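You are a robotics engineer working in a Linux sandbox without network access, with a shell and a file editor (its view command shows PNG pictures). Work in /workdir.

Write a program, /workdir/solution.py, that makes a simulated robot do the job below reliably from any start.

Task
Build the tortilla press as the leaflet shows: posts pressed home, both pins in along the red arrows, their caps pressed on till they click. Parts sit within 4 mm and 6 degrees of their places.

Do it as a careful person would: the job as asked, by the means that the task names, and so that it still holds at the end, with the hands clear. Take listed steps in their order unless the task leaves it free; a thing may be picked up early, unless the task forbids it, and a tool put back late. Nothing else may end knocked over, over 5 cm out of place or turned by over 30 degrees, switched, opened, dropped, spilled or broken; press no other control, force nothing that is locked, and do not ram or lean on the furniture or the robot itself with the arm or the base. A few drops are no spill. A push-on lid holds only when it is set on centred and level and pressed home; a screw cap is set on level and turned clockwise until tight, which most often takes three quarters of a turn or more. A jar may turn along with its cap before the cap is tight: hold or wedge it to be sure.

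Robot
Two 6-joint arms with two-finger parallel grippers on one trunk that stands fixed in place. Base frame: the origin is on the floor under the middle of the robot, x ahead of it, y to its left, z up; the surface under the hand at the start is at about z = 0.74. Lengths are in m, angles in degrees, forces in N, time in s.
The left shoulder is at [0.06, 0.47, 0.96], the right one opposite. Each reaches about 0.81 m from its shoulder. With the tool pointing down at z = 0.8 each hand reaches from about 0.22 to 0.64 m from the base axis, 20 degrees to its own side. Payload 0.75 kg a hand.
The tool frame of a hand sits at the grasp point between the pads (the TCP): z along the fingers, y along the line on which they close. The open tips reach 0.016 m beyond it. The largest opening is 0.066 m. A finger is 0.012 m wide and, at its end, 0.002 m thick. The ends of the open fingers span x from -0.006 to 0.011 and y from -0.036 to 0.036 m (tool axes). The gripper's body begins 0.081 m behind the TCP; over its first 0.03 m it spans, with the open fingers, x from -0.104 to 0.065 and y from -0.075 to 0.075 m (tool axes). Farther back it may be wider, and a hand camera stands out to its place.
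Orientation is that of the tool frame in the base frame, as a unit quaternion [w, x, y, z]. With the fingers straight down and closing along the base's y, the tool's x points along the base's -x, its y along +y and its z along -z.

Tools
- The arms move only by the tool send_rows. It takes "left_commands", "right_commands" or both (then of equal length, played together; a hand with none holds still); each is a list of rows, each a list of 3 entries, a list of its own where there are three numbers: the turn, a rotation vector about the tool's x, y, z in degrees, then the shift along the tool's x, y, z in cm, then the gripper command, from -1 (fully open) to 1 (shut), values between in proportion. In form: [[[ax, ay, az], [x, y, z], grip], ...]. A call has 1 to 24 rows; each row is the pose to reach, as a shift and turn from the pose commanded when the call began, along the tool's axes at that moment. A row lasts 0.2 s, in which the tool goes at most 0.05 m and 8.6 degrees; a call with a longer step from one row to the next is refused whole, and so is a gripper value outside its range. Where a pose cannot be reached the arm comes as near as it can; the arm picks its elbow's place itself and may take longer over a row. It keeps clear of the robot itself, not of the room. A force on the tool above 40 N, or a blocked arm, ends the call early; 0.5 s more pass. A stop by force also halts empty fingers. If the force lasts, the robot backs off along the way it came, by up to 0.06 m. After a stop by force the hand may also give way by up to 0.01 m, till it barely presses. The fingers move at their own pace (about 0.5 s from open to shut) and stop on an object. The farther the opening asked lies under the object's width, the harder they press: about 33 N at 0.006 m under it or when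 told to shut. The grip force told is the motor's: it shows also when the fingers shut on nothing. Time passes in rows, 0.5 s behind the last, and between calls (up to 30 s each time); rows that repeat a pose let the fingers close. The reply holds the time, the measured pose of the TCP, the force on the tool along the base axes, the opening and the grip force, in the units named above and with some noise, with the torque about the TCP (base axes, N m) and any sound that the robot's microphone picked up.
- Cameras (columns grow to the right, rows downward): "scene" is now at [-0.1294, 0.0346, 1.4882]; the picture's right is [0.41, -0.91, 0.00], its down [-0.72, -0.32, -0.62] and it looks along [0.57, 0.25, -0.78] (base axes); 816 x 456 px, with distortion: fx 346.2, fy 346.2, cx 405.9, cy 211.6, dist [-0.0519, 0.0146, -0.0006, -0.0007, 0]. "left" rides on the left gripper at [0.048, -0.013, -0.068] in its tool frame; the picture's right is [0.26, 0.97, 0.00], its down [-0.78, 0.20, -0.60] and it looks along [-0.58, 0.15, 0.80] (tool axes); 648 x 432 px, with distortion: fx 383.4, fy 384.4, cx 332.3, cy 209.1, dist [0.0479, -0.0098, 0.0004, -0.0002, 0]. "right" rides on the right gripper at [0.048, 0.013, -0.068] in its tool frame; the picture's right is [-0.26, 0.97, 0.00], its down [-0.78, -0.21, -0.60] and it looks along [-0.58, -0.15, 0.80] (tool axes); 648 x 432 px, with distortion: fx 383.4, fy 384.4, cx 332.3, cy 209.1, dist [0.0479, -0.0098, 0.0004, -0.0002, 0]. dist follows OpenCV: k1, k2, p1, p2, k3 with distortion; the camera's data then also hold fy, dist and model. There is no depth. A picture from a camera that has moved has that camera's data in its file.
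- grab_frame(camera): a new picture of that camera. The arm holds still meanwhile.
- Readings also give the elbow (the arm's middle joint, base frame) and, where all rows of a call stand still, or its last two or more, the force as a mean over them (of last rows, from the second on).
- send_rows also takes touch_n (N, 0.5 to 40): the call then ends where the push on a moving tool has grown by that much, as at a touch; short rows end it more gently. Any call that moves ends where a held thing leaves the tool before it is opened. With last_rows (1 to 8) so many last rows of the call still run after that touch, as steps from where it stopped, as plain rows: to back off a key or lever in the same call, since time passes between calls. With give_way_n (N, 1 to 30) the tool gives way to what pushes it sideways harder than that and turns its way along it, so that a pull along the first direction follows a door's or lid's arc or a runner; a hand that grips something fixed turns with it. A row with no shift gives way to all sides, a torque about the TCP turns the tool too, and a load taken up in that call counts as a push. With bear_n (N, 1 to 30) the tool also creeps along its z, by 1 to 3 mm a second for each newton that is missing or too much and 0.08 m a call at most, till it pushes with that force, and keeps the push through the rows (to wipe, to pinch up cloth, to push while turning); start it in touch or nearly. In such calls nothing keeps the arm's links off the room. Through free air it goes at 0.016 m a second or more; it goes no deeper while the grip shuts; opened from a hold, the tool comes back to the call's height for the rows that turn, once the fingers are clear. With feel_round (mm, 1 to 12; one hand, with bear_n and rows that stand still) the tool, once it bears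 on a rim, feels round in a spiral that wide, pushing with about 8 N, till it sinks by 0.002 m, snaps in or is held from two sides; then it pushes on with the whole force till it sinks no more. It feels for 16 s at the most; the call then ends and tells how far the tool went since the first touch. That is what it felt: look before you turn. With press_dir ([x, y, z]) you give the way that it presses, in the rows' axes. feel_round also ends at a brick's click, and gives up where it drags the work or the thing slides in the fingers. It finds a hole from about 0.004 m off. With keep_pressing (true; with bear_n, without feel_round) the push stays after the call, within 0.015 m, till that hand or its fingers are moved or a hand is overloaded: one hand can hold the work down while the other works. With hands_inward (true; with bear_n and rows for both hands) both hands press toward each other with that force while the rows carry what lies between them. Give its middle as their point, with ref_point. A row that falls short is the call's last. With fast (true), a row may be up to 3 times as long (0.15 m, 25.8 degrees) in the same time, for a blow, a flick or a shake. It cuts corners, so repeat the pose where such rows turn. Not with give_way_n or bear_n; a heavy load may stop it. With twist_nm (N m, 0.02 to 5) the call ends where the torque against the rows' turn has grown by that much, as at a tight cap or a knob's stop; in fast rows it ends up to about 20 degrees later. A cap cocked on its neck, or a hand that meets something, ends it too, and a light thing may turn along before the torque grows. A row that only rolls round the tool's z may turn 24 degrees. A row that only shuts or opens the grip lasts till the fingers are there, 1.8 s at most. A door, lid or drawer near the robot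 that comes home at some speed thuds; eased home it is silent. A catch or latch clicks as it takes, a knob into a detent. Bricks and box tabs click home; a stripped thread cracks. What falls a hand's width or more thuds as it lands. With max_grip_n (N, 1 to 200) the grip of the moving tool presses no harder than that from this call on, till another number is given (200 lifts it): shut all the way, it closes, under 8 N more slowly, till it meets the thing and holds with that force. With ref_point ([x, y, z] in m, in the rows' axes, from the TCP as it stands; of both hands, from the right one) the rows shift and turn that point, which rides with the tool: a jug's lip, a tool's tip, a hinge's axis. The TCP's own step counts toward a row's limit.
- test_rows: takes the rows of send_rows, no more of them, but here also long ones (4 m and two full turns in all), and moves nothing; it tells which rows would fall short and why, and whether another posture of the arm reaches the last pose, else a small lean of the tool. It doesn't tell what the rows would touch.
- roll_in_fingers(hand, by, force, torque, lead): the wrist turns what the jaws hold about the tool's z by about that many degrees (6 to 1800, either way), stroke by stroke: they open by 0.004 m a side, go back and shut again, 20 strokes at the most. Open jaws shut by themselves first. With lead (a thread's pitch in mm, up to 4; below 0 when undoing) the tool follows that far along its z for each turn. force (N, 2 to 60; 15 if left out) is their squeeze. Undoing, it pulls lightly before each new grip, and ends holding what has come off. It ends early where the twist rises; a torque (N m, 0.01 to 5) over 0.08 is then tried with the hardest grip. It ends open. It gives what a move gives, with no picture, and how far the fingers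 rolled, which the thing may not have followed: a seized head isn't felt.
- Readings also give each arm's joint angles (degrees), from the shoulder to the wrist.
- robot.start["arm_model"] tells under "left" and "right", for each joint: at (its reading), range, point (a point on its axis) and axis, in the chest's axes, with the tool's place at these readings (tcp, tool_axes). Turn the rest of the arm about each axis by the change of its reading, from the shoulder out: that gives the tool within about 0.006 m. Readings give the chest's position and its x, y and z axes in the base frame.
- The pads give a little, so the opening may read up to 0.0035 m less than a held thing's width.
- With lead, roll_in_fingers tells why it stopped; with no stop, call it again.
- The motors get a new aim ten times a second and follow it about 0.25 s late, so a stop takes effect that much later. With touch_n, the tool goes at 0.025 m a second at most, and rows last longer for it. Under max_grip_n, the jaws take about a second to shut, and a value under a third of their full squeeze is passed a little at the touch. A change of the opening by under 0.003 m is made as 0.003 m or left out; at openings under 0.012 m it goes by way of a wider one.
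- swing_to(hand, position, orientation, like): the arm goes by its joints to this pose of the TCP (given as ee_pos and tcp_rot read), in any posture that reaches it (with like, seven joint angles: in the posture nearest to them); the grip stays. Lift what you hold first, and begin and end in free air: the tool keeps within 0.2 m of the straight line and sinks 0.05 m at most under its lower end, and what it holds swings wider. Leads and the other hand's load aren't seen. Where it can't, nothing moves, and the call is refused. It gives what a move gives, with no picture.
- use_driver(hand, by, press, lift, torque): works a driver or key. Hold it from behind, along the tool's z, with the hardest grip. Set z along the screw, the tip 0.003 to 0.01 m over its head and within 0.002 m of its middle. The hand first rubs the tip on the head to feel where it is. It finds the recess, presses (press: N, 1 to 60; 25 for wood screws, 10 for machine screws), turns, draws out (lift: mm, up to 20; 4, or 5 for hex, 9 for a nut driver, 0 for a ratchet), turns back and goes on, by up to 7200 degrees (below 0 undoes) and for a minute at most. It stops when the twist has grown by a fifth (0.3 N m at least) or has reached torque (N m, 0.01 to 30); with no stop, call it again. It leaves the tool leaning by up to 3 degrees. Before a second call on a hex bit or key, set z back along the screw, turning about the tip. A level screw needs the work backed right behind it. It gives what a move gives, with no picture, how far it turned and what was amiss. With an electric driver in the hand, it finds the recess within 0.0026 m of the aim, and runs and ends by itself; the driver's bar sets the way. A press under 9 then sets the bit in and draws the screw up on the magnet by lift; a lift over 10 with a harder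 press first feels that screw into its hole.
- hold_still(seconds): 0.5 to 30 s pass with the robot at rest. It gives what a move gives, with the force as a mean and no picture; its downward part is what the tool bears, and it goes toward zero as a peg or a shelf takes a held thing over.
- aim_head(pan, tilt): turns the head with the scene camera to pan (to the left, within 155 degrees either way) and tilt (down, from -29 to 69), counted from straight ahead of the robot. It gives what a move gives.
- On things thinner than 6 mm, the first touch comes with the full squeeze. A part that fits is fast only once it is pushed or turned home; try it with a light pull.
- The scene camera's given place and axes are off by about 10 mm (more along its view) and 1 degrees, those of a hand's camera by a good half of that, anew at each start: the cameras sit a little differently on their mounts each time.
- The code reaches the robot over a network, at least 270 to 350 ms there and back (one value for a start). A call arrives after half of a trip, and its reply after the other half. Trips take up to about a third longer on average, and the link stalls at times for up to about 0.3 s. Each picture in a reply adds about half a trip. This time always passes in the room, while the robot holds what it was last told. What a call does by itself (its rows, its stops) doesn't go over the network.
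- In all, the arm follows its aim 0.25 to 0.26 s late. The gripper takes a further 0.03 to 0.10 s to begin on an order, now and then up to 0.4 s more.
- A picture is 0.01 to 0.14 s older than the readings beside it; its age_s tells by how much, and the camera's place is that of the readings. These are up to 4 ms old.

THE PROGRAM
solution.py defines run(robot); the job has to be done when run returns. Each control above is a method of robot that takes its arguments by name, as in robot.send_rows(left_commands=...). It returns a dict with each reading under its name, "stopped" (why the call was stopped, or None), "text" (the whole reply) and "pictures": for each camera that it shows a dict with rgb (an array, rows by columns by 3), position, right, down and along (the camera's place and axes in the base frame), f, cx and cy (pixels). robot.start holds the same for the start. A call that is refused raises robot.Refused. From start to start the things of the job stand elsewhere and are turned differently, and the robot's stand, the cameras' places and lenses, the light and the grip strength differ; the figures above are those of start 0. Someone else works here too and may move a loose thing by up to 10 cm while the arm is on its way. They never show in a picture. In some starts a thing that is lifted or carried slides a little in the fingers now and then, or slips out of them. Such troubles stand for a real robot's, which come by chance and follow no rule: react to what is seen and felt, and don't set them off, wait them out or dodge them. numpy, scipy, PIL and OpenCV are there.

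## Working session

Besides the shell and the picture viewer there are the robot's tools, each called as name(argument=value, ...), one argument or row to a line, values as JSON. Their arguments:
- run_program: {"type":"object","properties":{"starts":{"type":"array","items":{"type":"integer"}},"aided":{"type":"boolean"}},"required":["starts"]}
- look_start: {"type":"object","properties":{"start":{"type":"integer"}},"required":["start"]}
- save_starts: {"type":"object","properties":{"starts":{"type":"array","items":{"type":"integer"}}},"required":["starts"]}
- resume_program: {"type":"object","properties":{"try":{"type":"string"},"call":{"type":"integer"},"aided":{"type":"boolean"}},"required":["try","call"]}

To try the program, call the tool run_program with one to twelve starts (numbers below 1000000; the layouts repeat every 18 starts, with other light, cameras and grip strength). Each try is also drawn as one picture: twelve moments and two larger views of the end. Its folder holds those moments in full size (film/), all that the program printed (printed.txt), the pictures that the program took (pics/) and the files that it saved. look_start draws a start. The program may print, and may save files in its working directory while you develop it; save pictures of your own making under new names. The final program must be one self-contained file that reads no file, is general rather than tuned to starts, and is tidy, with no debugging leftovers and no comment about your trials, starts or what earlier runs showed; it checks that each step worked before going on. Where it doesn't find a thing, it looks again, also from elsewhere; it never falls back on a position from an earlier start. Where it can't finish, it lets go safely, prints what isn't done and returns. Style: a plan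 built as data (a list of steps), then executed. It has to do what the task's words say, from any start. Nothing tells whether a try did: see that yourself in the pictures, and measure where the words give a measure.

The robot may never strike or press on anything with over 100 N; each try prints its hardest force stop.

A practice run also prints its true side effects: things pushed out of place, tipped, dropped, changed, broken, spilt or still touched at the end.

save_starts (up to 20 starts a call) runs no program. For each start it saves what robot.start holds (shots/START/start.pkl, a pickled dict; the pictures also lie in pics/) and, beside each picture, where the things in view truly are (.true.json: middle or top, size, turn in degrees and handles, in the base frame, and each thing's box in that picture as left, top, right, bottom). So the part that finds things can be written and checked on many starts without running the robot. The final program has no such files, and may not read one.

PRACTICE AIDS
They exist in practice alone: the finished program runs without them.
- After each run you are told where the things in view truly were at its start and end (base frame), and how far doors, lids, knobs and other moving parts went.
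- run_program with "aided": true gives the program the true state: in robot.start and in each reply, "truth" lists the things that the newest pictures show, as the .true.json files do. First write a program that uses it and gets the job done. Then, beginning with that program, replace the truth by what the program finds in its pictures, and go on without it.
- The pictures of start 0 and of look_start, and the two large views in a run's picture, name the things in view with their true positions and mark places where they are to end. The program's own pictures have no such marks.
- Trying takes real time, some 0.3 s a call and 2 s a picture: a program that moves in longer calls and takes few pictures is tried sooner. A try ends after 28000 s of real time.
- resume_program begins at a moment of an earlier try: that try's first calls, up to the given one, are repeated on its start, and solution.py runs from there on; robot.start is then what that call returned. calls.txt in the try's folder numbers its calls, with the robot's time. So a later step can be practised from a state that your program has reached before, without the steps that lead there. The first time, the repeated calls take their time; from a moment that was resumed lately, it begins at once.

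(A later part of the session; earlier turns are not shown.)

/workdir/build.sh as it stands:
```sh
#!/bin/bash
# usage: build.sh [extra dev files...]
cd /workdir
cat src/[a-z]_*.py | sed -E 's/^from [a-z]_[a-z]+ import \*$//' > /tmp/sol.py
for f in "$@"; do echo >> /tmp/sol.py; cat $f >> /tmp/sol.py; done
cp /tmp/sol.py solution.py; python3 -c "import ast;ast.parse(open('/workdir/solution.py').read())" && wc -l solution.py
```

View /tmp/ends023.png

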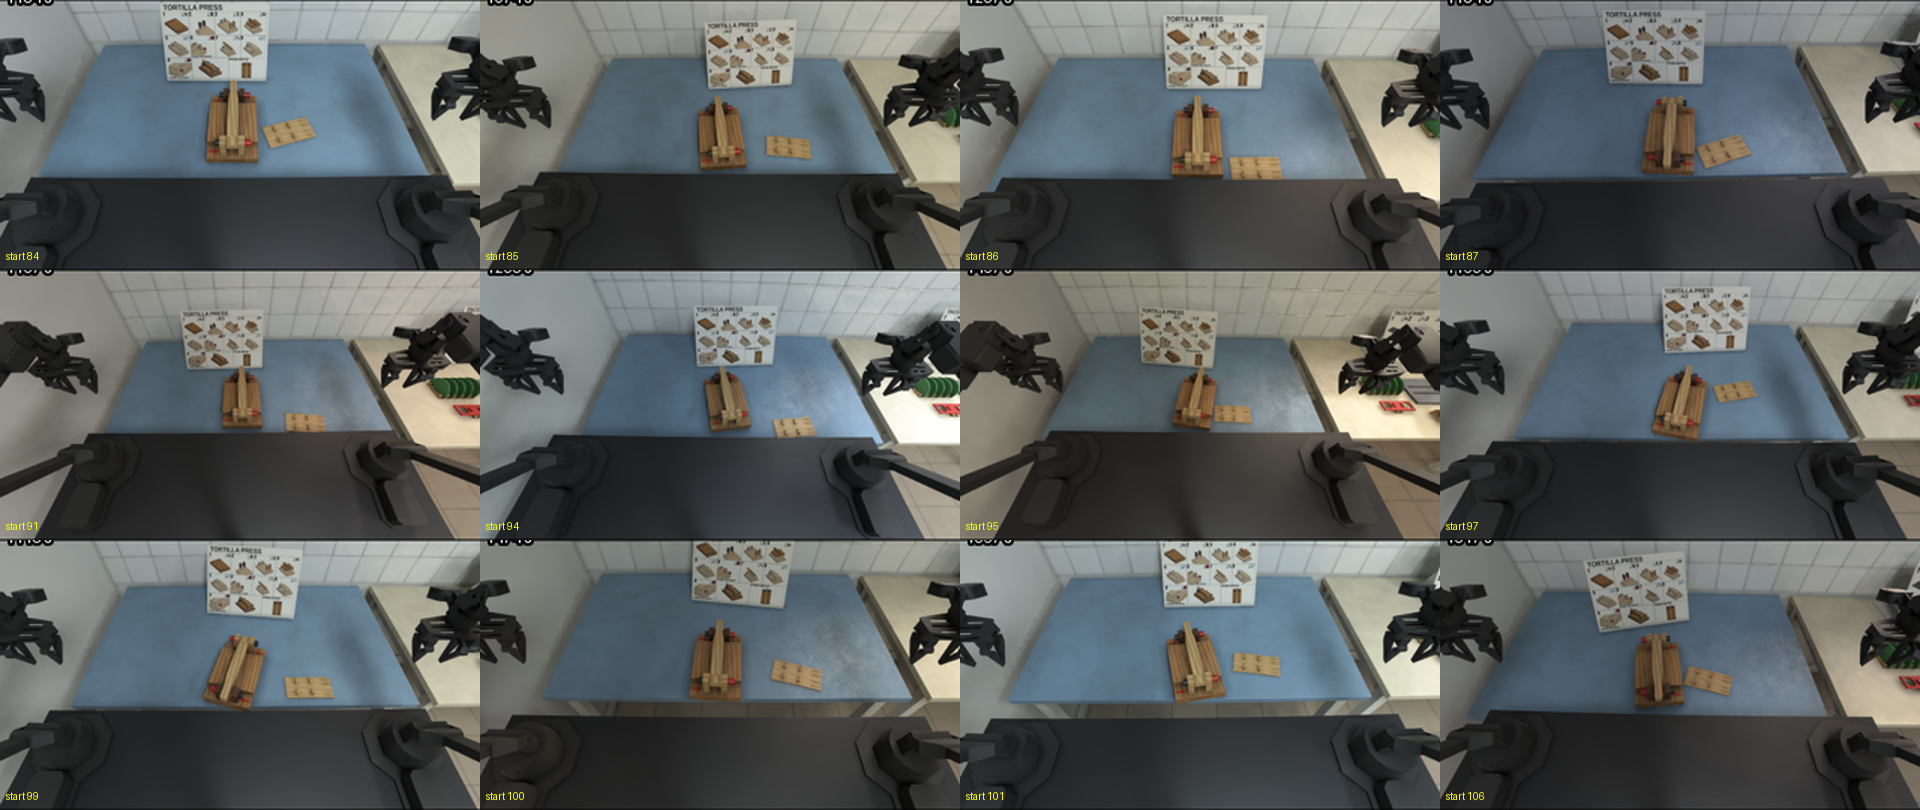

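run_program(
  starts=[107,108,110,111,114,116,118,119,125,126,129,134],
)

```text
start 107: the program ran to its end; ended at 1163 s after 638 calls; force stops 0; side effects: none; picture: runs/024_start107/film.png
truly, at the start (base frame, m): tortilla press base middle [0.434, -0.102, 0.757], turned -97.0 degrees; press plate middle [0.428, 0.142, 0.761], turned -98.0 degrees; lever middle [0.422, 0.318, 0.751], turned -74.0 degrees; steel pin middle [0.398, -0.284, 0.757], turned 4.0 degrees; steel pin middle [0.35, -0.288, 0.757], turned 4.0 degrees; short post middle [0.638, -0.157, 0.75], turned 171.0 degrees; short post middle [0.501, -0.346, 0.75], turned -32.0 degrees; tall post middle [0.612, -0.407, 0.75], turned 14.0 degrees; tall post middle [0.362, -0.475, 0.75], turned 58.0 degrees; red cap middle [0.404, -0.378, 0.756], turned 4.0 degrees; red cap middle [0.356, -0.381, 0.756], turned 4.0 degrees; pin rest middle [0.376, -0.312, 0.748], turned -86.0 degrees
truly, at the end (base frame, m): tortilla press base middle [0.385, -0.036, 0.757], turned -95.0 degrees; press plate middle [0.406, -0.037, 0.795], turned -95.0 degrees; lever middle [0.4, -0.036, 0.827], turned -94.0 degrees; steel pin middle [0.496, -0.045, 0.804], turned 175.0 degrees; steel pin middle [0.273, -0.028, 0.826], turned -4.0 degrees; short post middle [0.494, -0.074, 0.788], turned -95.0 degrees; short post middle [0.499, -0.016, 0.788], turned -95.0 degrees; tall post middle [0.271, -0.056, 0.799], turned -95.0 degrees; tall post middle [0.276, 0.002, 0.799], turned -95.0 degrees; red cap middle [0.269, -0.078, 0.826], turned 176.0 degrees; red cap middle [0.492, -0.095, 0.804], turned -5.0 degrees; pin rest middle [0.375, -0.312, 0.748], turned -86.0 degrees
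The press is built.

start 108: the program ran to its end; ended at 1222 s after 665 calls; force stops 0; side effects: none; picture: runs/024_start108/film.png
truly, at the start (base frame, m): tortilla press base middle [0.431, 0.035, 0.757], turned 83.0 degrees; press plate middle [0.4, 0.247, 0.761], turned -95.0 degrees; lever middle [0.408, 0.379, 0.751], turned -89.0 degrees; steel pin middle [0.345, -0.168, 0.757], turned -2.0 degrees; steel pin middle [0.297, -0.167, 0.757], turned -2.0 degrees; short post middle [0.732, -0.209, 0.75], turned 130.0 degrees; short post middle [0.659, -0.152, 0.75], turned -94.0 degrees; tall post middle [0.468, -0.162, 0.75], turned 30.0 degrees; tall post middle [0.474, -0.253, 0.75], turned -153.0 degrees; red cap middle [0.342, -0.262, 0.756], turned -2.0 degrees; red cap middle [0.294, -0.261, 0.756], turned -2.0 degrees; pin rest middle [0.321, -0.193, 0.748], turned -92.0 degrees
truly, at the end (base frame, m): tortilla press base middle [0.38, 0.014, 0.757], turned 96.0 degrees; press plate middle [0.36, 0.012, 0.795], turned 96.0 degrees; lever middle [0.365, 0.013, 0.827], turned 96.0 degrees; steel pin middle [0.269, 0.002, 0.804], turned -173.0 degrees; steel pin middle [0.492, 0.027, 0.826], turned 6.0 degrees; short post middle [0.272, -0.027, 0.788], turned 96.0 degrees; short post middle [0.266, 0.03, 0.788], turned 96.0 degrees; tall post middle [0.489, 0.054, 0.799], turned -84.0 degrees; tall post middle [0.495, -0.003, 0.799], turned -84.0 degrees; red cap middle [0.486, 0.076, 0.826], turned 6.0 degrees; red cap middle [0.264, 0.051, 0.804], turned 7.0 degrees; pin rest middle [0.32, -0.194, 0.748], turned -92.0 degrees
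second short post: the short post did not come along
second short post: the short post lies otherwise than expected
second short post: the short post did not come along
The press is built.

start 110: the program ran to its end; ended at 1342 s after 747 calls; force stops 0; side effects: none; picture: runs/024_start110/film.png
truly, at the start (base frame, m): tortilla press base middle [0.358, 0.042, 0.757], turned -91.0 degrees; press plate middle [0.419, 0.237, 0.761], turned -91.0 degrees; lever middle [0.42, 0.402, 0.751], turned 84.0 degrees; steel pin middle [0.282, -0.194, 0.757], turned 15.0 degrees; steel pin middle [0.235, -0.206, 0.757], turned 15.0 degrees; short post middle [0.399, -0.195, 0.75], turned -126.0 degrees; short post middle [0.504, -0.246, 0.75], turned -83.0 degrees; tall post middle [0.412, -0.303, 0.75], turned 149.0 degrees; tall post middle [0.472, -0.114, 0.75], turned -67.0 degrees; red cap middle [0.306, -0.285, 0.756], turned 15.0 degrees; red cap middle [0.259, -0.297, 0.756], turned 15.0 degrees; pin rest middle [0.266, -0.225, 0.748], turned -75.0 degrees
truly, at the end (base frame, m): tortilla press base middle [0.389, 0.01, 0.757], turned -83.0 degrees; press plate middle [0.41, 0.014, 0.795], turned -84.0 degrees; lever middle [0.404, 0.015, 0.827], turned -82.0 degrees; steel pin middle [0.501, 0.022, 0.804], turned -174.0 degrees; steel pin middle [0.277, -0.004, 0.826], turned 7.0 degrees; short post middle [0.504, -0.006, 0.788], turned -84.0 degrees; short post middle [0.497, 0.052, 0.788], turned -84.0 degrees; tall post middle [0.275, 0.026, 0.799], turned -83.0 degrees; tall post middle [0.281, -0.032, 0.799], turned -84.0 degrees; red cap middle [0.506, -0.028, 0.804], turned 6.0 degrees; red cap middle [0.283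, -0.053, 0.826], turned 7.0 degrees; pin rest middle [0.263, -0.226, 0.748], turned -75.0 degrees
bring the base within reach: the tall post lies otherwise than expected
second tall post: the tall post lies otherwise than expected
The press is built.

start 111: the program ran to its end; ended at 1429 s after 789 calls; force stops 0; side effects: none; picture: runs/024_start111/film.png
truly, at the start (base frame, m): tortilla press base middle [0.464, -0.011, 0.757], turned 88.0 degrees; press plate middle [0.442, 0.198, 0.761], turned -84.0 degrees; lever middle [0.384, 0.368, 0.751], turned -91.0 degrees; steel pin middle [0.36, -0.283, 0.757], turned 19.0 degrees; steel pin middle [0.315, -0.299, 0.757], turned 19.0 degrees; short post middle [0.217, 0.022, 0.75], turned -86.0 degrees; short post middle [0.559, -0.307, 0.75], turned -148.0 degrees; tall post middle [0.259, -0.142, 0.75], turned 18.0 degrees; tall post middle [0.498, -0.185, 0.75], turned 96.0 degrees; red cap middle [0.391, -0.372, 0.756], turned 19.0 degrees; red cap middle [0.345, -0.388, 0.756], turned 19.0 degrees; pin rest middle [0.346, -0.315, 0.748], turned -71.0 degrees; leaflet middle [0.732, -0.001, 0.873], turned -90.0 degrees
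truly, at the end (base frame, m): tortilla press base middle [0.385, -0.002, 0.757], turned 99.0 degrees; press plate middle [0.363, -0.006, 0.795], turned 99.0 degrees; lever middle [0.369, -0.005, 0.827], turned 99.0 degrees; steel pin middle [0.274, -0.02, 0.804], turned -171.0 degrees; steel pin middle [0.496, 0.013, 0.826], turned 9.0 degrees; short post middle [0.279, -0.048, 0.788], turned 99.0 degrees; short post middle [0.27, 0.009, 0.788], turned -81.0 degrees; tall post middle [0.5, -0.013, 0.799], turned -81.0 degrees; tall post middle [0.491, 0.045, 0.799], turned -81.0 degrees; red cap middle [0.487, 0.076, 0.784], turned -142.0 degrees; red cap middle [0.266, 0.029, 0.804], turned 9.0 degrees; pin rest middle [0.344, -0.317, 0.748], turned -72.0 degrees
lever cap: the cap did not click
lever cap: the cap is not where it was
lever cap: there is no good view of the cap
lever cap: there is no good view of the cap
lever cap: there is no good view of the cap
lever cap: the cap is not where it was
lever cap: the cap is not where it was
Not done: lever cap, look the press over

start 114: the program ran to its end; ended at 1183 s after 641 calls; force stops 0; side effects: none; picture: runs/024_start114/film.png
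truly, at the start (base frame, m): tortilla press base middle [0.455, 0.037, 0.757], turned -97.0 degrees; press plate middle [0.526, 0.259, 0.761], turned -101.0 degrees; lever middle [0.41, 0.452, 0.751], turned -77.0 degrees; steel pin middle [0.409, -0.197, 0.757], turned 9.0 degrees; steel pin middle [0.361, -0.205, 0.757], turned 9.0 degrees; short post middle [0.27, -0.108, 0.75], turned 88.0 degrees; short post middle [0.585, -0.149, 0.75], turned -158.0 degrees; tall post middle [0.269, 0.012, 0.75], turned -142.0 degrees; tall post middle [0.5, -0.142, 0.75], turned 71.0 degrees; red cap middle [0.424, -0.29, 0.756], turned 9.0 degrees; red cap middle [0.377, -0.298, 0.756], turned 9.0 degrees; pin rest middle [0.39, -0.227, 0.748], turned -81.0 degrees
truly, at the end (base frame, m): tortilla press base middle [0.375, 0.018, 0.757], turned -83.0 degrees; press plate middle [0.396, 0.021, 0.795], turned -83.0 degrees; lever middle [0.39, 0.023, 0.827], turned -82.0 degrees; steel pin middle [0.264, 0.004, 0.826], turned 7.0 degrees; steel pin middle [0.486, 0.031, 0.804], turned 7.0 degrees; short post middle [0.483, 0.061, 0.788], turned -83.0 degrees; short post middle [0.49, 0.003, 0.788], turned -83.0 degrees; tall post middle [0.261, 0.033, 0.799], turned 97.0 degrees; tall post middle [0.268, -0.024, 0.799], turned -83.0 degrees; red cap middle [0.492, -0.018, 0.804], turned 7.0 degrees; red cap middle [0.27, -0.046, 0.826], turned 7.0 degrees; pin rest middle [0.388, -0.228, 0.748], turned -81.0 degrees
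second short post: the short post lies otherwise than expected
The press is built.

start 116: the program ran to its end; ended at 1421 s after 825 calls; force stops 0; side effects: none; picture: runs/024_start116/film.png
truly, at the start (base frame, m): tortilla press base middle [0.498, -0.068, 0.757], turned -93.0 degrees; press plate middle [0.577, 0.131, 0.761], turned -88.0 degrees; lever middle [0.562, 0.302, 0.751], turned -71.0 degrees; steel pin middle [0.463, -0.326, 0.757], turned -28.0 degrees; steel pin middle [0.42, -0.303, 0.757], turned -28.0 degrees; short post middle [0.504, -0.2, 0.75], turned 179.0 degrees; short post middle [0.724, -0.286, 0.75], turned 95.0 degrees; tall post middle [0.617, -0.272, 0.75], turned 76.0 degrees; tall post middle [0.381, -0.231, 0.75], turned -158.0 degrees; red cap middle [0.418, -0.409, 0.756], turned -28.0 degrees; red cap middle [0.376, -0.386, 0.756], turned -28.0 degrees; pin rest middle [0.43, -0.338, 0.748], turned -118.0 degrees
truly, at the end (base frame, m): tortilla press base middle [0.402, -0.048, 0.757], turned -67.0 degrees; press plate middle [0.421, -0.04, 0.795], turned -68.0 degrees; lever middle [0.416, -0.043, 0.827], turned -68.0 degrees; steel pin middle [0.505, -0.006, 0.804], turned 23.0 degrees; steel pin middle [0.299, -0.092, 0.826], turned 23.0 degrees; short post middle [0.494, 0.021, 0.788], turned -68.0 degrees; short post middle [0.516, -0.032, 0.788], turned -68.0 degrees; tall post middle [0.287, -0.064, 0.799], turned -67.0 degrees; tall post middle [0.309, -0.118, 0.799], turned -68.0 degrees; red cap middle [0.525, -0.052, 0.804], turned 23.0 degrees; red cap middle [0.318, -0.138, 0.826], turned 23.0 degrees; pin rest middle [0.429, -0.338, 0.748], turned -119.0 degrees
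lever pin: the pin is 35.8 mm short of its place and 0.3 mm aside
The press is built.

start 118: the program ran to its end; ended at 1379 s after 742 calls; force stops 0; side effects: none; picture: runs/024_start118/film.png
truly, at the start (base frame, m): tortilla press base middle [0.542, -0.054, 0.757], turned -100.0 degrees; press plate middle [0.586, 0.206, 0.761], turned 156.0 degrees; lever middle [0.59, 0.388, 0.751], turned -83.0 degrees; steel pin middle [0.421, -0.265, 0.757], turned -17.0 degrees; steel pin middle [0.375, -0.251, 0.757], turned -17.0 degrees; short post middle [0.667, -0.348, 0.75], turned 13.0 degrees; short post middle [0.535, -0.338, 0.75], turned -1.0 degrees; tall post middle [0.529, -0.227, 0.75], turned 168.0 degrees; tall post middle [0.661, -0.243, 0.75], turned -156.0 degrees; red cap middle [0.394, -0.355, 0.756], turned -17.0 degrees; red cap middle [0.348, -0.341, 0.756], turned -17.0 degrees; pin rest middle [0.391, -0.283, 0.748], turned -107.0 degrees
truly, at the end (base frame, m): tortilla press base middle [0.421, 0.001, 0.757], turned -93.0 degrees; press plate middle [0.442, 0.001, 0.795], turned -93.0 degrees; lever middle [0.436, 0.002, 0.827], turned -92.0 degrees; steel pin middle [0.533, -0.005, 0.804], turned -3.0 degrees; steel pin middle [0.309, 0.006, 0.826], turned -3.0 degrees; short post middle [0.531, -0.034, 0.788], turned -93.0 degrees; short post middle [0.534, 0.024, 0.788], turned -93.0 degrees; tall post middle [0.31, 0.036, 0.799], turned -93.0 degrees; tall post middle [0.307, -0.022, 0.799], turned -93.0 degrees; red cap middle [0.53, -0.055, 0.804], turned -3.0 degrees; red cap middle [0.306, -0.044, 0.826], turned -3.0 degrees; pin rest middle [0.388, -0.282, 0.748], turned -107.0 degrees
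plate cap: the fingers did not close squarely on the pin
lever: the lever is -0.8 mm short of its place and 3.3 mm aside
The press is built.

start 119: the program ran to its end; ended at 609 s after 386 calls; force stops 0; side effects: none; picture: runs/024_start119/film.png
truly, at the start (base frame, m): tortilla press base middle [0.512, 0.029, 0.757], turned -93.0 degrees; press plate middle [0.571, 0.23, 0.761], turned -90.0 degrees; lever middle [0.579, 0.423, 0.751], turned 120.0 degrees; steel pin middle [0.469, -0.21, 0.757], turned -8.0 degrees; steel pin middle [0.421, -0.203, 0.757], turned -8.0 degrees; short post middle [0.393, -0.103, 0.75], turned -15.0 degrees; short post middle [0.553, -0.336, 0.75], turned 144.0 degrees; tall post middle [0.685, -0.131, 0.75], turned 54.0 degrees; tall post middle [0.668, -0.224, 0.75], turned 7.0 degrees; red cap middle [0.455, -0.303, 0.756], turned -8.0 degrees; red cap middle [0.408, -0.296, 0.756], turned -8.0 degrees; pin rest middle [0.442, -0.233, 0.748], turned -98.0 degrees
truly, at the end (base frame, m): tortilla press base middle [0.425, 0.01, 0.757], turned -80.0 degrees; press plate middle [0.571, 0.23, 0.761], turned -90.0 degrees; lever middle [0.579, 0.423, 0.751], turned 120.0 degrees; steel pin middle [0.469, -0.21, 0.757], turned -8.0 degrees; steel pin middle [0.421, -0.203, 0.757], turned -8.0 degrees; short post middle [0.385, 0.438, 0.774], turned -150.0 degrees; short post middle [0.553, -0.336, 0.75], turned 144.0 degrees; tall post middle [0.685, -0.131, 0.75], turned 54.0 degrees; tall post middle [0.668, -0.224, 0.75], turned 7.0 degrees; red cap middle [0.455, -0.303, 0.756], turned -8.0 degrees; red cap middle [0.408, -0.296, 0.756], turned -8.0 degrees
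first short post: the short post does not go in
first short post: the short post does not go in
first short post: the short post does not go in
first short post: the short post is not where it was
first short post: the short post is not where it was
first short post: the short post is not where it was
first short post: the short post is not where it was
Not done: first short post, second short post, first tall post, second tall post, plate, plate pin, plate cap, lever, lever pin, lever cap, look the press over

start 125: the program ran to its end; ended at 1113 s after 607 calls; force stops 0; side effects: none; picture: runs/024_start125/film.png
truly, at the start (base frame, m): tortilla press base middle [0.434, -0.102, 0.757], turned -97.0 degrees; press plate middle [0.428, 0.142, 0.761], turned -98.0 degrees; lever middle [0.422, 0.318, 0.751], turned -74.0 degrees; steel pin middle [0.398, -0.284, 0.757], turned 4.0 degrees; steel pin middle [0.35, -0.287, 0.757], turned 4.0 degrees; short post middle [0.638, -0.157, 0.75], turned 171.0 degrees; short post middle [0.501, -0.346, 0.75], turned -32.0 degrees; tall post middle [0.612, -0.407, 0.75], turned 14.0 degrees; tall post middle [0.362, -0.475, 0.75], turned 58.0 degrees; red cap middle [0.404, -0.378, 0.756], turned 4.0 degrees; red cap middle [0.357, -0.381, 0.756], turned 4.0 degrees; pin rest middle [0.376, -0.312, 0.748], turned -86.0 degrees
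truly, at the end (base frame, m): tortilla press base middle [0.391, -0.038, 0.757], turned -95.0 degrees; press plate middle [0.411, -0.04, 0.795], turned -95.0 degrees; lever middle [0.406, -0.039, 0.827], turned -94.0 degrees; steel pin middle [0.279, -0.03, 0.826], turned -5.0 degrees; steel pin middle [0.502, -0.048, 0.804], turned 175.0 degrees; short post middle [0.5, -0.077, 0.788], turned -95.0 degrees; short post middle [0.505, -0.019, 0.788], turned -95.0 degrees; tall post middle [0.277, -0.058, 0.799], turned -95.0 degrees; tall post middle [0.282, 0.0, 0.799], turned -95.0 degrees; red cap middle [0.498, -0.098, 0.804], turned -5.0 degrees; red cap middle [0.274, -0.079, 0.826], turned 175.0 degrees; pin rest middle [0.376, -0.312, 0.748], turned -86.0 degrees
The press is built.

start 126: the program ran to its end; ended at 352 s after 189 calls; force stops 0; side effects: none; picture: runs/024_start126/film.png
truly, at the start (base frame, m): tortilla press base middle [0.431, 0.035, 0.757], turned 83.0 degrees; press plate middle [0.4, 0.247, 0.761], turned -95.0 degrees; lever middle [0.408, 0.379, 0.751], turned -89.0 degrees; steel pin middle [0.345, -0.168, 0.757], turned -2.0 degrees; steel pin middle [0.297, -0.167, 0.757], turned -2.0 degrees; short post middle [0.732, -0.209, 0.75], turned 130.0 degrees; short post middle [0.659, -0.152, 0.75], turned -94.0 degrees; tall post middle [0.468, -0.162, 0.75], turned 30.0 degrees; tall post middle [0.474, -0.253, 0.75], turned -153.0 degrees; red cap middle [0.342, -0.262, 0.756], turned -2.0 degrees; red cap middle [0.294, -0.261, 0.756], turned -2.0 degrees; pin rest middle [0.321, -0.193, 0.748], turned -92.0 degrees
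truly, at the end (base frame, m): tortilla press base middle [0.383, 0.009, 0.757], turned 96.0 degrees; press plate middle [0.4, 0.247, 0.761], turned -95.0 degrees; lever middle [0.408, 0.379, 0.751], turned -89.0 degrees; steel pin middle [0.345, -0.168, 0.757], turned -2.0 degrees; steel pin middle [0.297, -0.167, 0.757], turned -2.0 degrees; short post middle [0.745, -0.203, 0.75], turned 123.0 degrees; short post middle [0.268, 0.026, 0.788], turned -84.0 degrees; tall post middle [0.468, -0.162, 0.75], turned 30.0 degrees; tall post middle [0.474, -0.253, 0.75], turned -153.0 degrees; red cap middle [0.342, -0.262, 0.756], turned -2.0 degrees; red cap middle [0.294, -0.261, 0.756], turned -2.0 degrees; pin rest middle [0.321, -0.193, 0.748], turned -92.0 degrees
second short post: the short post did not come along
second short post: the short post did not come along
second short post: there is no way to pick up the short post
second short post: there is no way to pick up the short post
second short post: there is no way to pick up the short post
second short post: there is no way to pick up the short post
second short post: there is no way to pick up the short post
Not done: second short post, first tall post, second tall post, plate, plate pin, plate cap, lever, lever pin, lever cap, look the press over

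start 129: the program ran to its end; ended at 1221 s after 699 calls; force stops 0; side effects: none; picture: runs/024_start129/film.png
truly, at the start (base frame, m): tortilla press base middle [0.464, -0.011, 0.757], turned 88.0 degrees; press plate middle [0.442, 0.198, 0.761], turned -84.0 degrees; lever middle [0.384, 0.368, 0.751], turned -91.0 degrees; steel pin middle [0.36, -0.283, 0.757], turned 19.0 degrees; steel pin middle [0.315, -0.299, 0.757], turned 19.0 degrees; short post middle [0.217, 0.022, 0.75], turned -86.0 degrees; short post middle [0.559, -0.307, 0.75], turned -148.0 degrees; tall post middle [0.259, -0.142, 0.75], turned 18.0 degrees; tall post middle [0.498, -0.185, 0.75], turned 96.0 degrees; red cap middle [0.391, -0.372, 0.756], turned 19.0 degrees; red cap middle [0.345, -0.388, 0.756], turned 19.0 degrees; pin rest middle [0.346, -0.315, 0.748], turned -71.0 degrees; leaflet middle [0.732, -0.001, 0.873], turned -90.0 degrees
truly, at the end (base frame, m): tortilla press base middle [0.392, -0.006, 0.757], turned 84.0 degrees; press plate middle [0.371, -0.002, 0.795], turned 85.0 degrees; lever middle [0.376, -0.004, 0.827], turned 84.0 degrees; steel pin middle [0.281, 0.006, 0.804], turned 175.0 degrees; steel pin middle [0.503, -0.016, 0.826], turned -6.0 degrees; short post middle [0.278, -0.023, 0.788], turned 85.0 degrees; short post middle [0.283, 0.034, 0.788], turned -96.0 degrees; tall post middle [0.501, -0.045, 0.799], turned -96.0 degrees; tall post middle [0.506, 0.012, 0.799], turned -96.0 degrees; red cap middle [0.508, 0.034, 0.826], turned 174.0 degrees; red cap middle [0.286, 0.056, 0.804], turned -5.0 degrees; pin rest middle [0.346, -0.317, 0.748], turned -70.0 degrees
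The press is built.

start 134: the program ran to its end; ended at 1245 s after 678 calls; force stops 0; side effects: none; picture: runs/024_start134/film.png
truly, at the start (base frame, m): tortilla press base middle [0.498, -0.068, 0.757], turned -93.0 degrees; press plate middle [0.577, 0.131, 0.761], turned -88.0 degrees; lever middle [0.562, 0.302, 0.751], turned -71.0 degrees; steel pin middle [0.463, -0.326, 0.757], turned -28.0 degrees; steel pin middle [0.42, -0.303, 0.757], turned -28.0 degrees; short post middle [0.504, -0.2, 0.75], turned 179.0 degrees; short post middle [0.724, -0.287, 0.75], turned 95.0 degrees; tall post middle [0.617, -0.272, 0.75], turned 76.0 degrees; tall post middle [0.381, -0.231, 0.75], turned -158.0 degrees; red cap middle [0.418, -0.409, 0.756], turned -28.0 degrees; red cap middle [0.376, -0.386, 0.756], turned -28.0 degrees; pin rest middle [0.43, -0.338, 0.748], turned -118.0 degrees
truly, at the end (base frame, m): tortilla press base middle [0.403, -0.006, 0.757], turned -88.0 degrees; press plate middle [0.424, -0.005, 0.795], turned -88.0 degrees; lever middle [0.419, -0.006, 0.827], turned -87.0 degrees; steel pin middle [0.516, -0.002, 0.804], turned 2.0 degrees; steel pin middle [0.291, -0.012, 0.826], turned 2.0 degrees; short post middle [0.514, 0.028, 0.788], turned -87.0 degrees; short post middle [0.516, -0.03, 0.788], turned -88.0 degrees; tall post middle [0.29, 0.018, 0.799], turned -88.0 degrees; tall post middle [0.293, -0.04, 0.799], turned -88.0 degrees; red cap middle [0.518, -0.052, 0.804], turned 2.0 degrees; red cap middle [0.293, -0.062, 0.826], turned 2.0 degrees; pin rest middle [0.427, -0.337, 0.748], turned -120.0 degrees
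The press is built.
```

```bash
cd /workdir; for n in 111 119 126; do ls runs/024_start$n runs/024_start$n/film | tr '\n' ' '; echo; ls runs/024_start$n/pics | wc -l; done; ls runs/024_start119/pics | grep png | tr '\n' ' '; cat dev/mont.py; cat dev/devrt.py; cat dev/resume.py
```

```text
runs/024_start111: calls.txt film film.png pics printed.txt solution.py  runs/024_start111/film: 00_0s.png 01_72s.png 02_124s.png 03_230s.png 04_436s.png 05_559s.png 06_747s.png 07_889s.png 08_1176s.png 09_1276s.png 10_1336s.png 11_1429s.png 
428
runs/024_start119: calls.txt film film.png pics printed.txt solution.py  runs/024_start119/film: 00_0s.png 01_35s.png 02_66s.png 03_101s.png 04_134s.png 05_192s.png 06_240s.png 07_324s.png 08_428s.png 09_529s.png 10_573s.png 11_609s.png 
278
runs/024_start126: calls.txt film film.png pics printed.txt solution.py  runs/024_start126/film: 00_0s.png 01_26s.png 02_48s.png 03_72s.png 04_87s.png 05_117s.png 06_162s.png 07_202s.png 08_251s.png 09_304s.png 10_346s.png 11_352s.png 
124
000_left.png 000_right.png 000_scene.png 005_scene.png 008_left.png 010_left.png 013_left.png 017_right.png 021_right.png 023_right.png 026_scene.png 030_right.png 032_right.png 037_right.png 045_right.png 054_right.png 059_left.png 062_left.png 073_left.png 076_scene.png 077_scene.png 080_right.png 083_right.png 089_right.png 094_right.png 097_left.png 100_left.png 106_left.png 109_left.png 114_right.png 115_left.png 117_right.png 118_left.png 124_right.png 125_left.png 129_right.png 130_left.png 135_right.png 136_left.png 139_right.png 140_left.png 145_right.png 146_left.png 150_right.png 151_left.png 154_right.png 155_left.png 163_right.png 164_left.png 166_right.png 167_left.png 175_right.png 176_left.png 181_right.png 182_left.png 185_right.png 186_left.png 191_right.png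 192_left.png 196_scene.png 198_left.png 201_right.png 202_left.png 210_right.png 211_left.png 215_right.png 216_left.png 219_right.png 221_left.png 228_right.png 229_left.png 234_right.png 235_left.png 237_right.png 238_left.png 242_right.png 243_left.png 251_right.png 252_left.png 255_right.png 256_left.png 258_right.png 259_left.png 262_right.png 263_left.png 266_right.png 267_left.png 272_right.png 273_left.png 276_right.png 277_left.png 285_right.png 286_left.png 293_right.png 294_left.png 299_scene.png 301_left.png 304_right.png 305_left.png 308_right.png 309_left.png 317_right.png 318_left.png 321_right.png 322_left.png 329_right.png 330_left.png 336_right.png 337_left.png 339_right.png 340_left.png 347_right.png 348_left.png 351_right.png 353_left.png 358_right.png 359_left.png 363_right.png 364_left.png 366_right.png 367_left.png 375_right.png 376_left.png 379_right.png 380_left.png 385_right.png 386_left.png 394_right.png 395_left.png 402_left.png 410_left.png 412_scene.png 415_left.png 417_scene.png 420_left.png 422_scene.png 425_left.png 427_scene.png 430_left.png import cv2,sys,numpy as np,os
def mont(fs,out,cols=2,scale=1,rot=True):
    ims=[]
    for f in fs:
        im=cv2.imread(f) if isinstance(f,str) else f
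        if rot and isinstance(f,str) and "scene" not in f and not f.endswith("jpg"): im=cv2.rotate(im,cv2.ROTATE_180)
        im=cv2.resize(im,None,fx=scale,fy=scale,interpolation=cv2.INTER_AREA if scale<1 else cv2.INTER_CUBIC)
        if isinstance(f,str): cv2.putText(im,os.path.basename(f)[:-4],(3,14),0,.5,(0,255,255),1)
        ims.append(im)
    H=max(i.shape[0] for i in ims);W=max(i.shape[1] for i in ims)
    ims=[np.pad(i,((0,H-i.shape[0]),(0,W-i.shape[1]),(0,0))) for i in ims]
    while len(ims)%cols: ims.append(ims[0]*0)
    cv2.imwrite(out,np.vstack([np.hstack(ims[i:i+cols]) for i in range(0,len(ims),cols)]))
if __name__=='__main__':
    mont([f for f in sys.argv[4:] if __import__("os").path.exists(f)],sys.argv[1],int(sys.argv[2]),float(sys.argv[3]))
# development runtime: logging, overlays, truth
import pickle, sys, traceback, os, functools, time as _time
np.set_printoptions(suppress=True, linewidth=200, precision=4)
LOG = open('log.txt', 'w'); DEPTH = [0]; REC = [None]; T0 = _time.process_time()
def say(*a):
    r = REC[0]
    _print(f'#{r.n if r else 0:<4}' + ' ' * DEPTH[0], *a, file=LOG); LOG.flush()
_print = print
def print(*a):
    _print(f'#{REC[0].n}', *a); say('PRINT', *a); e = sys.exc_info()[1]
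    if e is not None and not isinstance(e, Trouble): say(traceback.format_exc()); _print('BUG', traceback.format_exc()[-400:])
class Rec:
    def __init__(s, robot):
        s.r = robot; s.log = []; s.start = robot.start; s.Refused = robot.Refused; s.last = robot.start; s.n = 0; s.truth = robot.start.get('truth'); s.b = None
        s.log.append(('start', {}, s.strip(robot.start))); REC[0] = s
    def strip(s, r):
        d = {k: v for k, v in r.items() if k != 'pictures'}
        d['pictures'] = {c: {k: v for k, v in p.items() if k != 'rgb'} for c, p in r.get('pictures', {}).items()}
        return d
    def __getattr__(s, n):
        def f(**k):
            s.n += 1
            try: r = getattr(s.r, n)(**k)
            except s.Refused as e:
                s.log.append((n, k, str(e))); say('REFUSED', n, e); raise
            s.log.append((n, k, s.strip(r)))
            if 'left_ee_pos' in r: s.last = r
            if n == 'grab_frame': s.truth = r.get('truth')
            if r.get('stopped'): say('STOPPED', r['stopped'])
            for l in r.get('text', '').split('\n'):
                if l and not l.startswith(('time', 'left_', 'right_', 'chest', 'head pan', 'left joints', 'right joints', 'stopped', 'stops so far')) and n != 'grab_frame': say('TEXT', l[:200])
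            return r
        return f
    def save(s): pickle.dump(s.log, open('log.pkl', 'wb'))
def overlay(p, n):
    im = cv2.convertScaleAbs(p.rgb[:, :, ::-1], alpha=1.3)
    for f in p.fits.values():
        if not hasattr(f, 'edges'): continue
        for uv, g in zip(f.edges.uv, f.good):
            x, y = np.rint(uv).astype(int)
            if 0 <= x < im.shape[1] and 0 <= y < im.shape[0]: im[y:y + 2, x:x + 2] = (0, 255, 0) if g > .4 else (255, 0, 255)
    if p.size[0] < 700: im = cv2.rotate(im, cv2.ROTATE_180)
    cv2.putText(im, f'{n} {p.camera[:5]}', (3, 14), 0, .5, (0, 255, 255), 1)
    cv2.imwrite(f'v{n:04d}.jpg', im, [cv2.IMWRITE_JPEG_QUALITY, 85])
def mm(T): return (twist_of(T) * [1e3, 1e3, 1e3, 57.3, 57.3, 57.3]).round(1)
def kind_of(n):
    return next((k for k in ('base', 'plate', 'lever', 'rest', 'short post', 'tall post', 'pin', 'cap') if k in n), None)
MID = {'base': (0, 0, .017), 'plate': (0, .021, .021), 'lever': (0, .1275, .011), 'short post': (0, 0, .014), 'tall post': (0, 0, .025), 'pin': (.040, 0, 0), 'cap': (.01, 0, 0), 'rest': (0, 0, .008)}
def truth_err(b, name):
    t = b.robot.truth; w = b.world
    if not t or name not in w.kind: return ''
    c = move(w.at(name), MID[KIT[name]]); cs = [np.array(x['centre']) for x in t if kind_of(x['name']) == KIT[name]]
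    if not cs: return ''
    return 'err ' + str(((c - min(cs, key=lambda x: norm(x - c))) * 1e3).round(1))
_spot = Looker.spot
def spot(self, picture, name, stays=False):
    before = self.world.at(name, picture.camera)
    r = _spot(self, picture, name, stays); f = picture.fits[name]
    if r is not None:
        say(f'{picture.camera[:5]} {name}: {r} seen {f.seen:.0f} sh {f.share:.2f} su {getattr(f, "surprise", 0):.0f}', mm(inv(before) @ f.T), truth_err(self, name))
        overlay(picture, self.robot.n)
    else: say(f'{picture.camera[:5]} {name}: unseen')
    return r
Looker.spot = spot
_find = Looker.find
def find(self, picture, name, thorough=False):
    r = _find(self, picture, name, thorough)
    say('find', picture.camera[:5], name, thorough, r, *((f'sh {picture.fits[name].share:.2f}', mm(self.world.at(name)), truth_err(self, name)) if r else ())); overlay(picture, self.robot.n); return r
Looker.find = find
def brief(x):
    if isinstance(x, Place): return x.kind + str((x.goal[:3, 3] * 1e3).round())
    if isinstance(x, Grasps): return 'G' + str(mm(x.poses[0]).round()) if len(x.poses) == 1 else 'G*'
    if isinstance(x, np.ndarray): return str(mm(x).round()) if x.shape == (4, 4) else str(x.round(3 if abs(x).max(initial=0) < 3 else 0)) if x.size < 8 else '[..]'
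    if isinstance(x, (float, np.floating)): return f'{x:.4g}'
    if isinstance(x, (list, tuple)): return '(' + ' '.join(map(brief, x)) + ')'
    if isinstance(x, dict): return '{' + ' '.join(map(str, x)) + '}'
    if callable(x) or isinstance(x, Shape): return '.'
    return str(x)
def trace(cls, name, after=None, before=True):
    if not hasattr(cls, name): return
    f = getattr(cls, name)
    @functools.wraps(f)
    def g(self, *a, **k):
        if before: say('>', name, *[brief(x)[:90] for x in a], *[f'{n}={brief(v)[:40]}' for n, v in k.items()])
        DEPTH[0] += before; t = _time.process_time()
        try: r = f(self, *a, **k)
        finally: DEPTH[0] -= before
        if after: say('<', name, after(self, r, *a), f'cpu {_time.process_time() - t:.1f}' if _time.process_time() - t > 1 else '')
        return r
    setattr(cls, name, g)
def feel(b, side):
    r = b.robot.last
    return f"{side} p {(b.world.at(side)[:3, 3] * 1e3).round(1)} F {r.get(side + '_ft_force')} op {b.arms[side].opening}"
def stand(b, name, place):
    o, a, d = b.standing(name, place); T = b.world.at(name, 'base')
    return f'out {o * 1e3:.1f} aside {a * 1e3:.1f} deg {d:.1f} {mm(inv(nearest_goal(place, T)) @ T)}'
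for n in 'survey take_stock seek confirm close_on back_off let_go pick set_down pass_over pick_for bring draw_in set_aside centre_base slide_base stand_aside lift_and_centre make_room press_briskly lay_down_and_forget line_up offer enter regrip begin finish recover steady check_press empty_hand'.split(): trace(Builder, n)
for n in 'transfers by_table by_air best_slide'.split(): trace(Builder, n, lambda s, r, *a: brief(r[0]), False)
trace(Builder, 'take_view', lambda s, r, *a: r, False)
trace(Builder, 'route', lambda s, r, *a: f'{a[0]} {len(r)} {r[-1].round()}', False)
trace(Builder, 'settle', lambda s, r, *a: f'{r * 1e3:.2f}', False)
trace(Builder, 'hold', lambda s, r, side, name, g: f'{feel(s, side)} off {mm(s.world.local[name] @ g.poses[0])}', False)
trace(Builder, 'inspect', lambda s, r, c, name, place: stand(s, name, place), False)
trace(Builder, 'advance', lambda s, r, side, name, place, *a: f'{brief(a[:2])} met {r:.1f} {stand(s, name, place)} {feel(s, side)}', False)
trace(Builder, 'push', lambda s, r, loads, *a: ' | '.join(f'{brief(l[1])} {feel(s, side)}' for side, l in loads.items()), False)
trace(Builder, 'picks', lambda s, r, side, name, *a: f'{side} {name} {r.costs.min():.1f} n {np.isfinite(r.costs).sum()}', False)
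trace(Builder, 'placings', lambda s, r, side, name, *a: f'{side} {name} {r.costs.min():.1f} n {np.isfinite(r.costs).sum()}', False)
def keep(b, index):
    d = dict(b.__dict__); d.pop('robot'); d['seats'] = {n: tuple(p) for n, p in d['seats'].items()}; d['at_work'] = None
    d['fixtures'] = [(T, s.__dict__) for T, s in d['fixtures']]; d['world'] = d['world'].__dict__; d['arms'] = {s: a.__dict__ for s, a in d['arms'].items()}
    pickle.dump((index, b.robot.n, d), open(f'state{index:02d}_{b.robot.n}.pkl', 'wb'))
def restore(robot, blob):
    index, robot.n, d = blob['state']; robot.start = blob['start']; b = Builder.__new__(Builder)
    def make(cls, dd): o = cls(); o.__dict__.update(dd); return o
    d['fixtures'] = [(T, make(Shape, s)) for T, s in d['fixtures']]; d['world'] = make(World, d['world']); d['arms'] = {s: make(Arm, a) for s, a in d['arms'].items()}
    d['seats'] = {n: Place(*p) for n, p in d.get('seats', {}).items()}
    b.__dict__.update(d); b.robot = robot
    return b, index
_carry = carry_out
def carry_out(builder, label, *a):
    if label not in [s[0] for s in PLAN]: return _carry(builder, label, *a)
    index = [s[0] for s in PLAN].index(label); REC[0].b = builder
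    try: keep(builder, index)
    except Exception: say('KEEP FAILED', traceback.format_exc())
    say(f'======== {index} {label}  t={builder.robot.last.get("time")} cpu={_time.process_time() - T0:.0f}')
    if index >= STOP_AT: raise SystemExit
    return _carry(builder, label, *a)
STOP_AT = 99; RESUME = None
_run = run
def run(robot):
    robot = Rec(robot)
    try:
        if RESUME:
            import base64, zlib
            b, index = restore(robot, pickle.loads(zlib.decompress(base64.b64decode(RESUME))))
            pickle.dump(dict(robot.start), open('start.pkl', 'wb'))
            build(b, PLAN[index:])
        else:
            pickle.dump(dict(robot.start), open('start.pkl', 'wb')); _run(robot)
    except SystemExit: pass
    except Exception: say(traceback.format_exc()); _print(traceback.format_exc()[-500:])
    finally: robot.save(); say('END', robot.last.get('time'), f'cpu={_time.process_time() - T0:.0f}')
_take_in = Looker.take_in
def take_in(self, picture, name, fit, *a):
    _take_in(self, picture, name, fit, *a)
    say('take_in', picture.camera[:5], name, f'seen {fit.seen:.0f} sh {fit.share:.2f} merit {fit.merit:.1f}', 'axis', self.world.at(name)[:3, 0].round(2), truth_err(self, name)); overlay(picture, self.robot.n)
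Looker.take_in = take_in
_make_out = Looker.make_out
def make_out(self, name):
    global locate
    say('> make_out', name); real = locate; got = []
    def spy(*a):
        f = real(*a); got.append(f.merit)
        if len(got) % 14 == 0: say('  merits', np.maximum(got[-14:], -5).round().astype(int))
        return f
    locate = spy
    try: _make_out(self, name)
    finally: locate = real
Looker.make_out = make_out
_tally = Fit.tally
def tally(self, shape, edges, seen, good): self.edges, self.good = edges, good; _tally(self, shape, edges, seen, good)
Fit.tally = tally
def _rays(self, pixels):
    K = np.array([[self.focal[0], 0, self.centre[0]], [0, self.focal[1], self.centre[1]], [0, 0, 1]])
    xy = cv2.undistortPoints(np.asarray(pixels, float).reshape(-1, 1, 2), K, self.dist)[:, 0]
    return np.c_[xy, np.ones(len(xy))]
Picture.rays = _rays
# usage: resume.py run_dir index [stop]  -> builds solution.py to resume there
import sys,glob,pickle,zlib,base64,os
d,i=sys.argv[1],int(sys.argv[2]);d=glob.glob(f'/workdir/runs/{d}*')[0]
f=sorted(glob.glob(f'{d}/state{i:02d}_*.pkl'))[0];st=pickle.load(open(f,'rb'))
blob=base64.b64encode(zlib.compress(pickle.dumps(dict(state=st,start=pickle.load(open(d+'/start.pkl','rb')))))).decode()
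open('/tmp/resume_part.py','w').write(f'RESUME = "{blob}"\n'+(f'STOP_AT = {sys.argv[3]}\n' if len(sys.argv)>3 else ''))
os.system('/workdir/build.sh dev/devrt.py /tmp/resume_part.py');print(os.path.basename(d),'call',st[1],len(blob))
```

View /workdir/runs/024_start119/film.png

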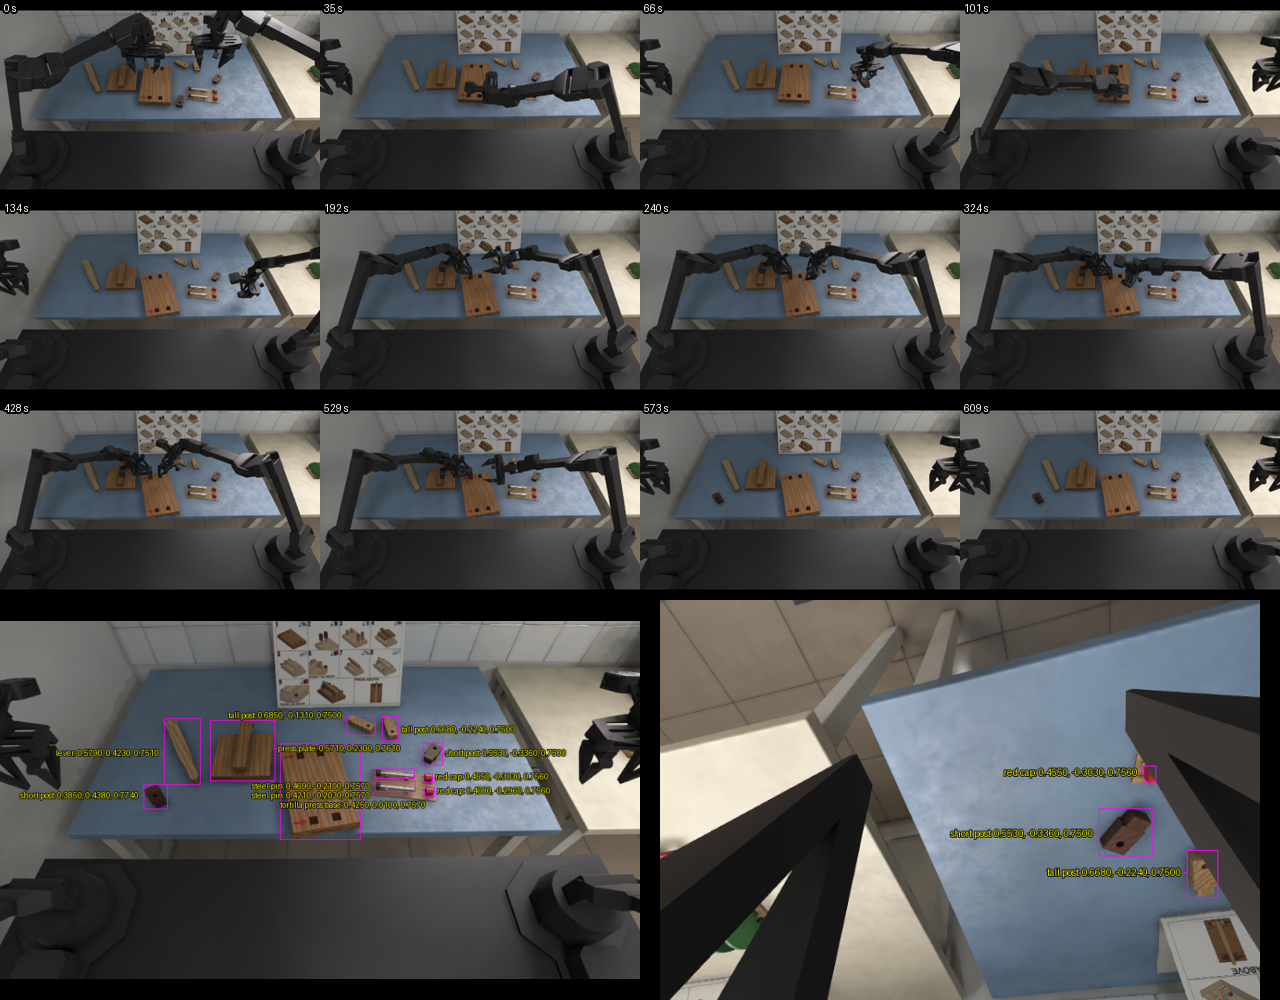

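```bash
cd /workdir/runs/024_start119/pics && python3 /workdir/dev/mont.py /tmp/m.jpg 3 0.9 080_right.png 089_right.png 094_right.png 100_left.png 106_left.png 109_left.png 114_right.png 124_right.png 125_left.png
```

```text
(no output)
```

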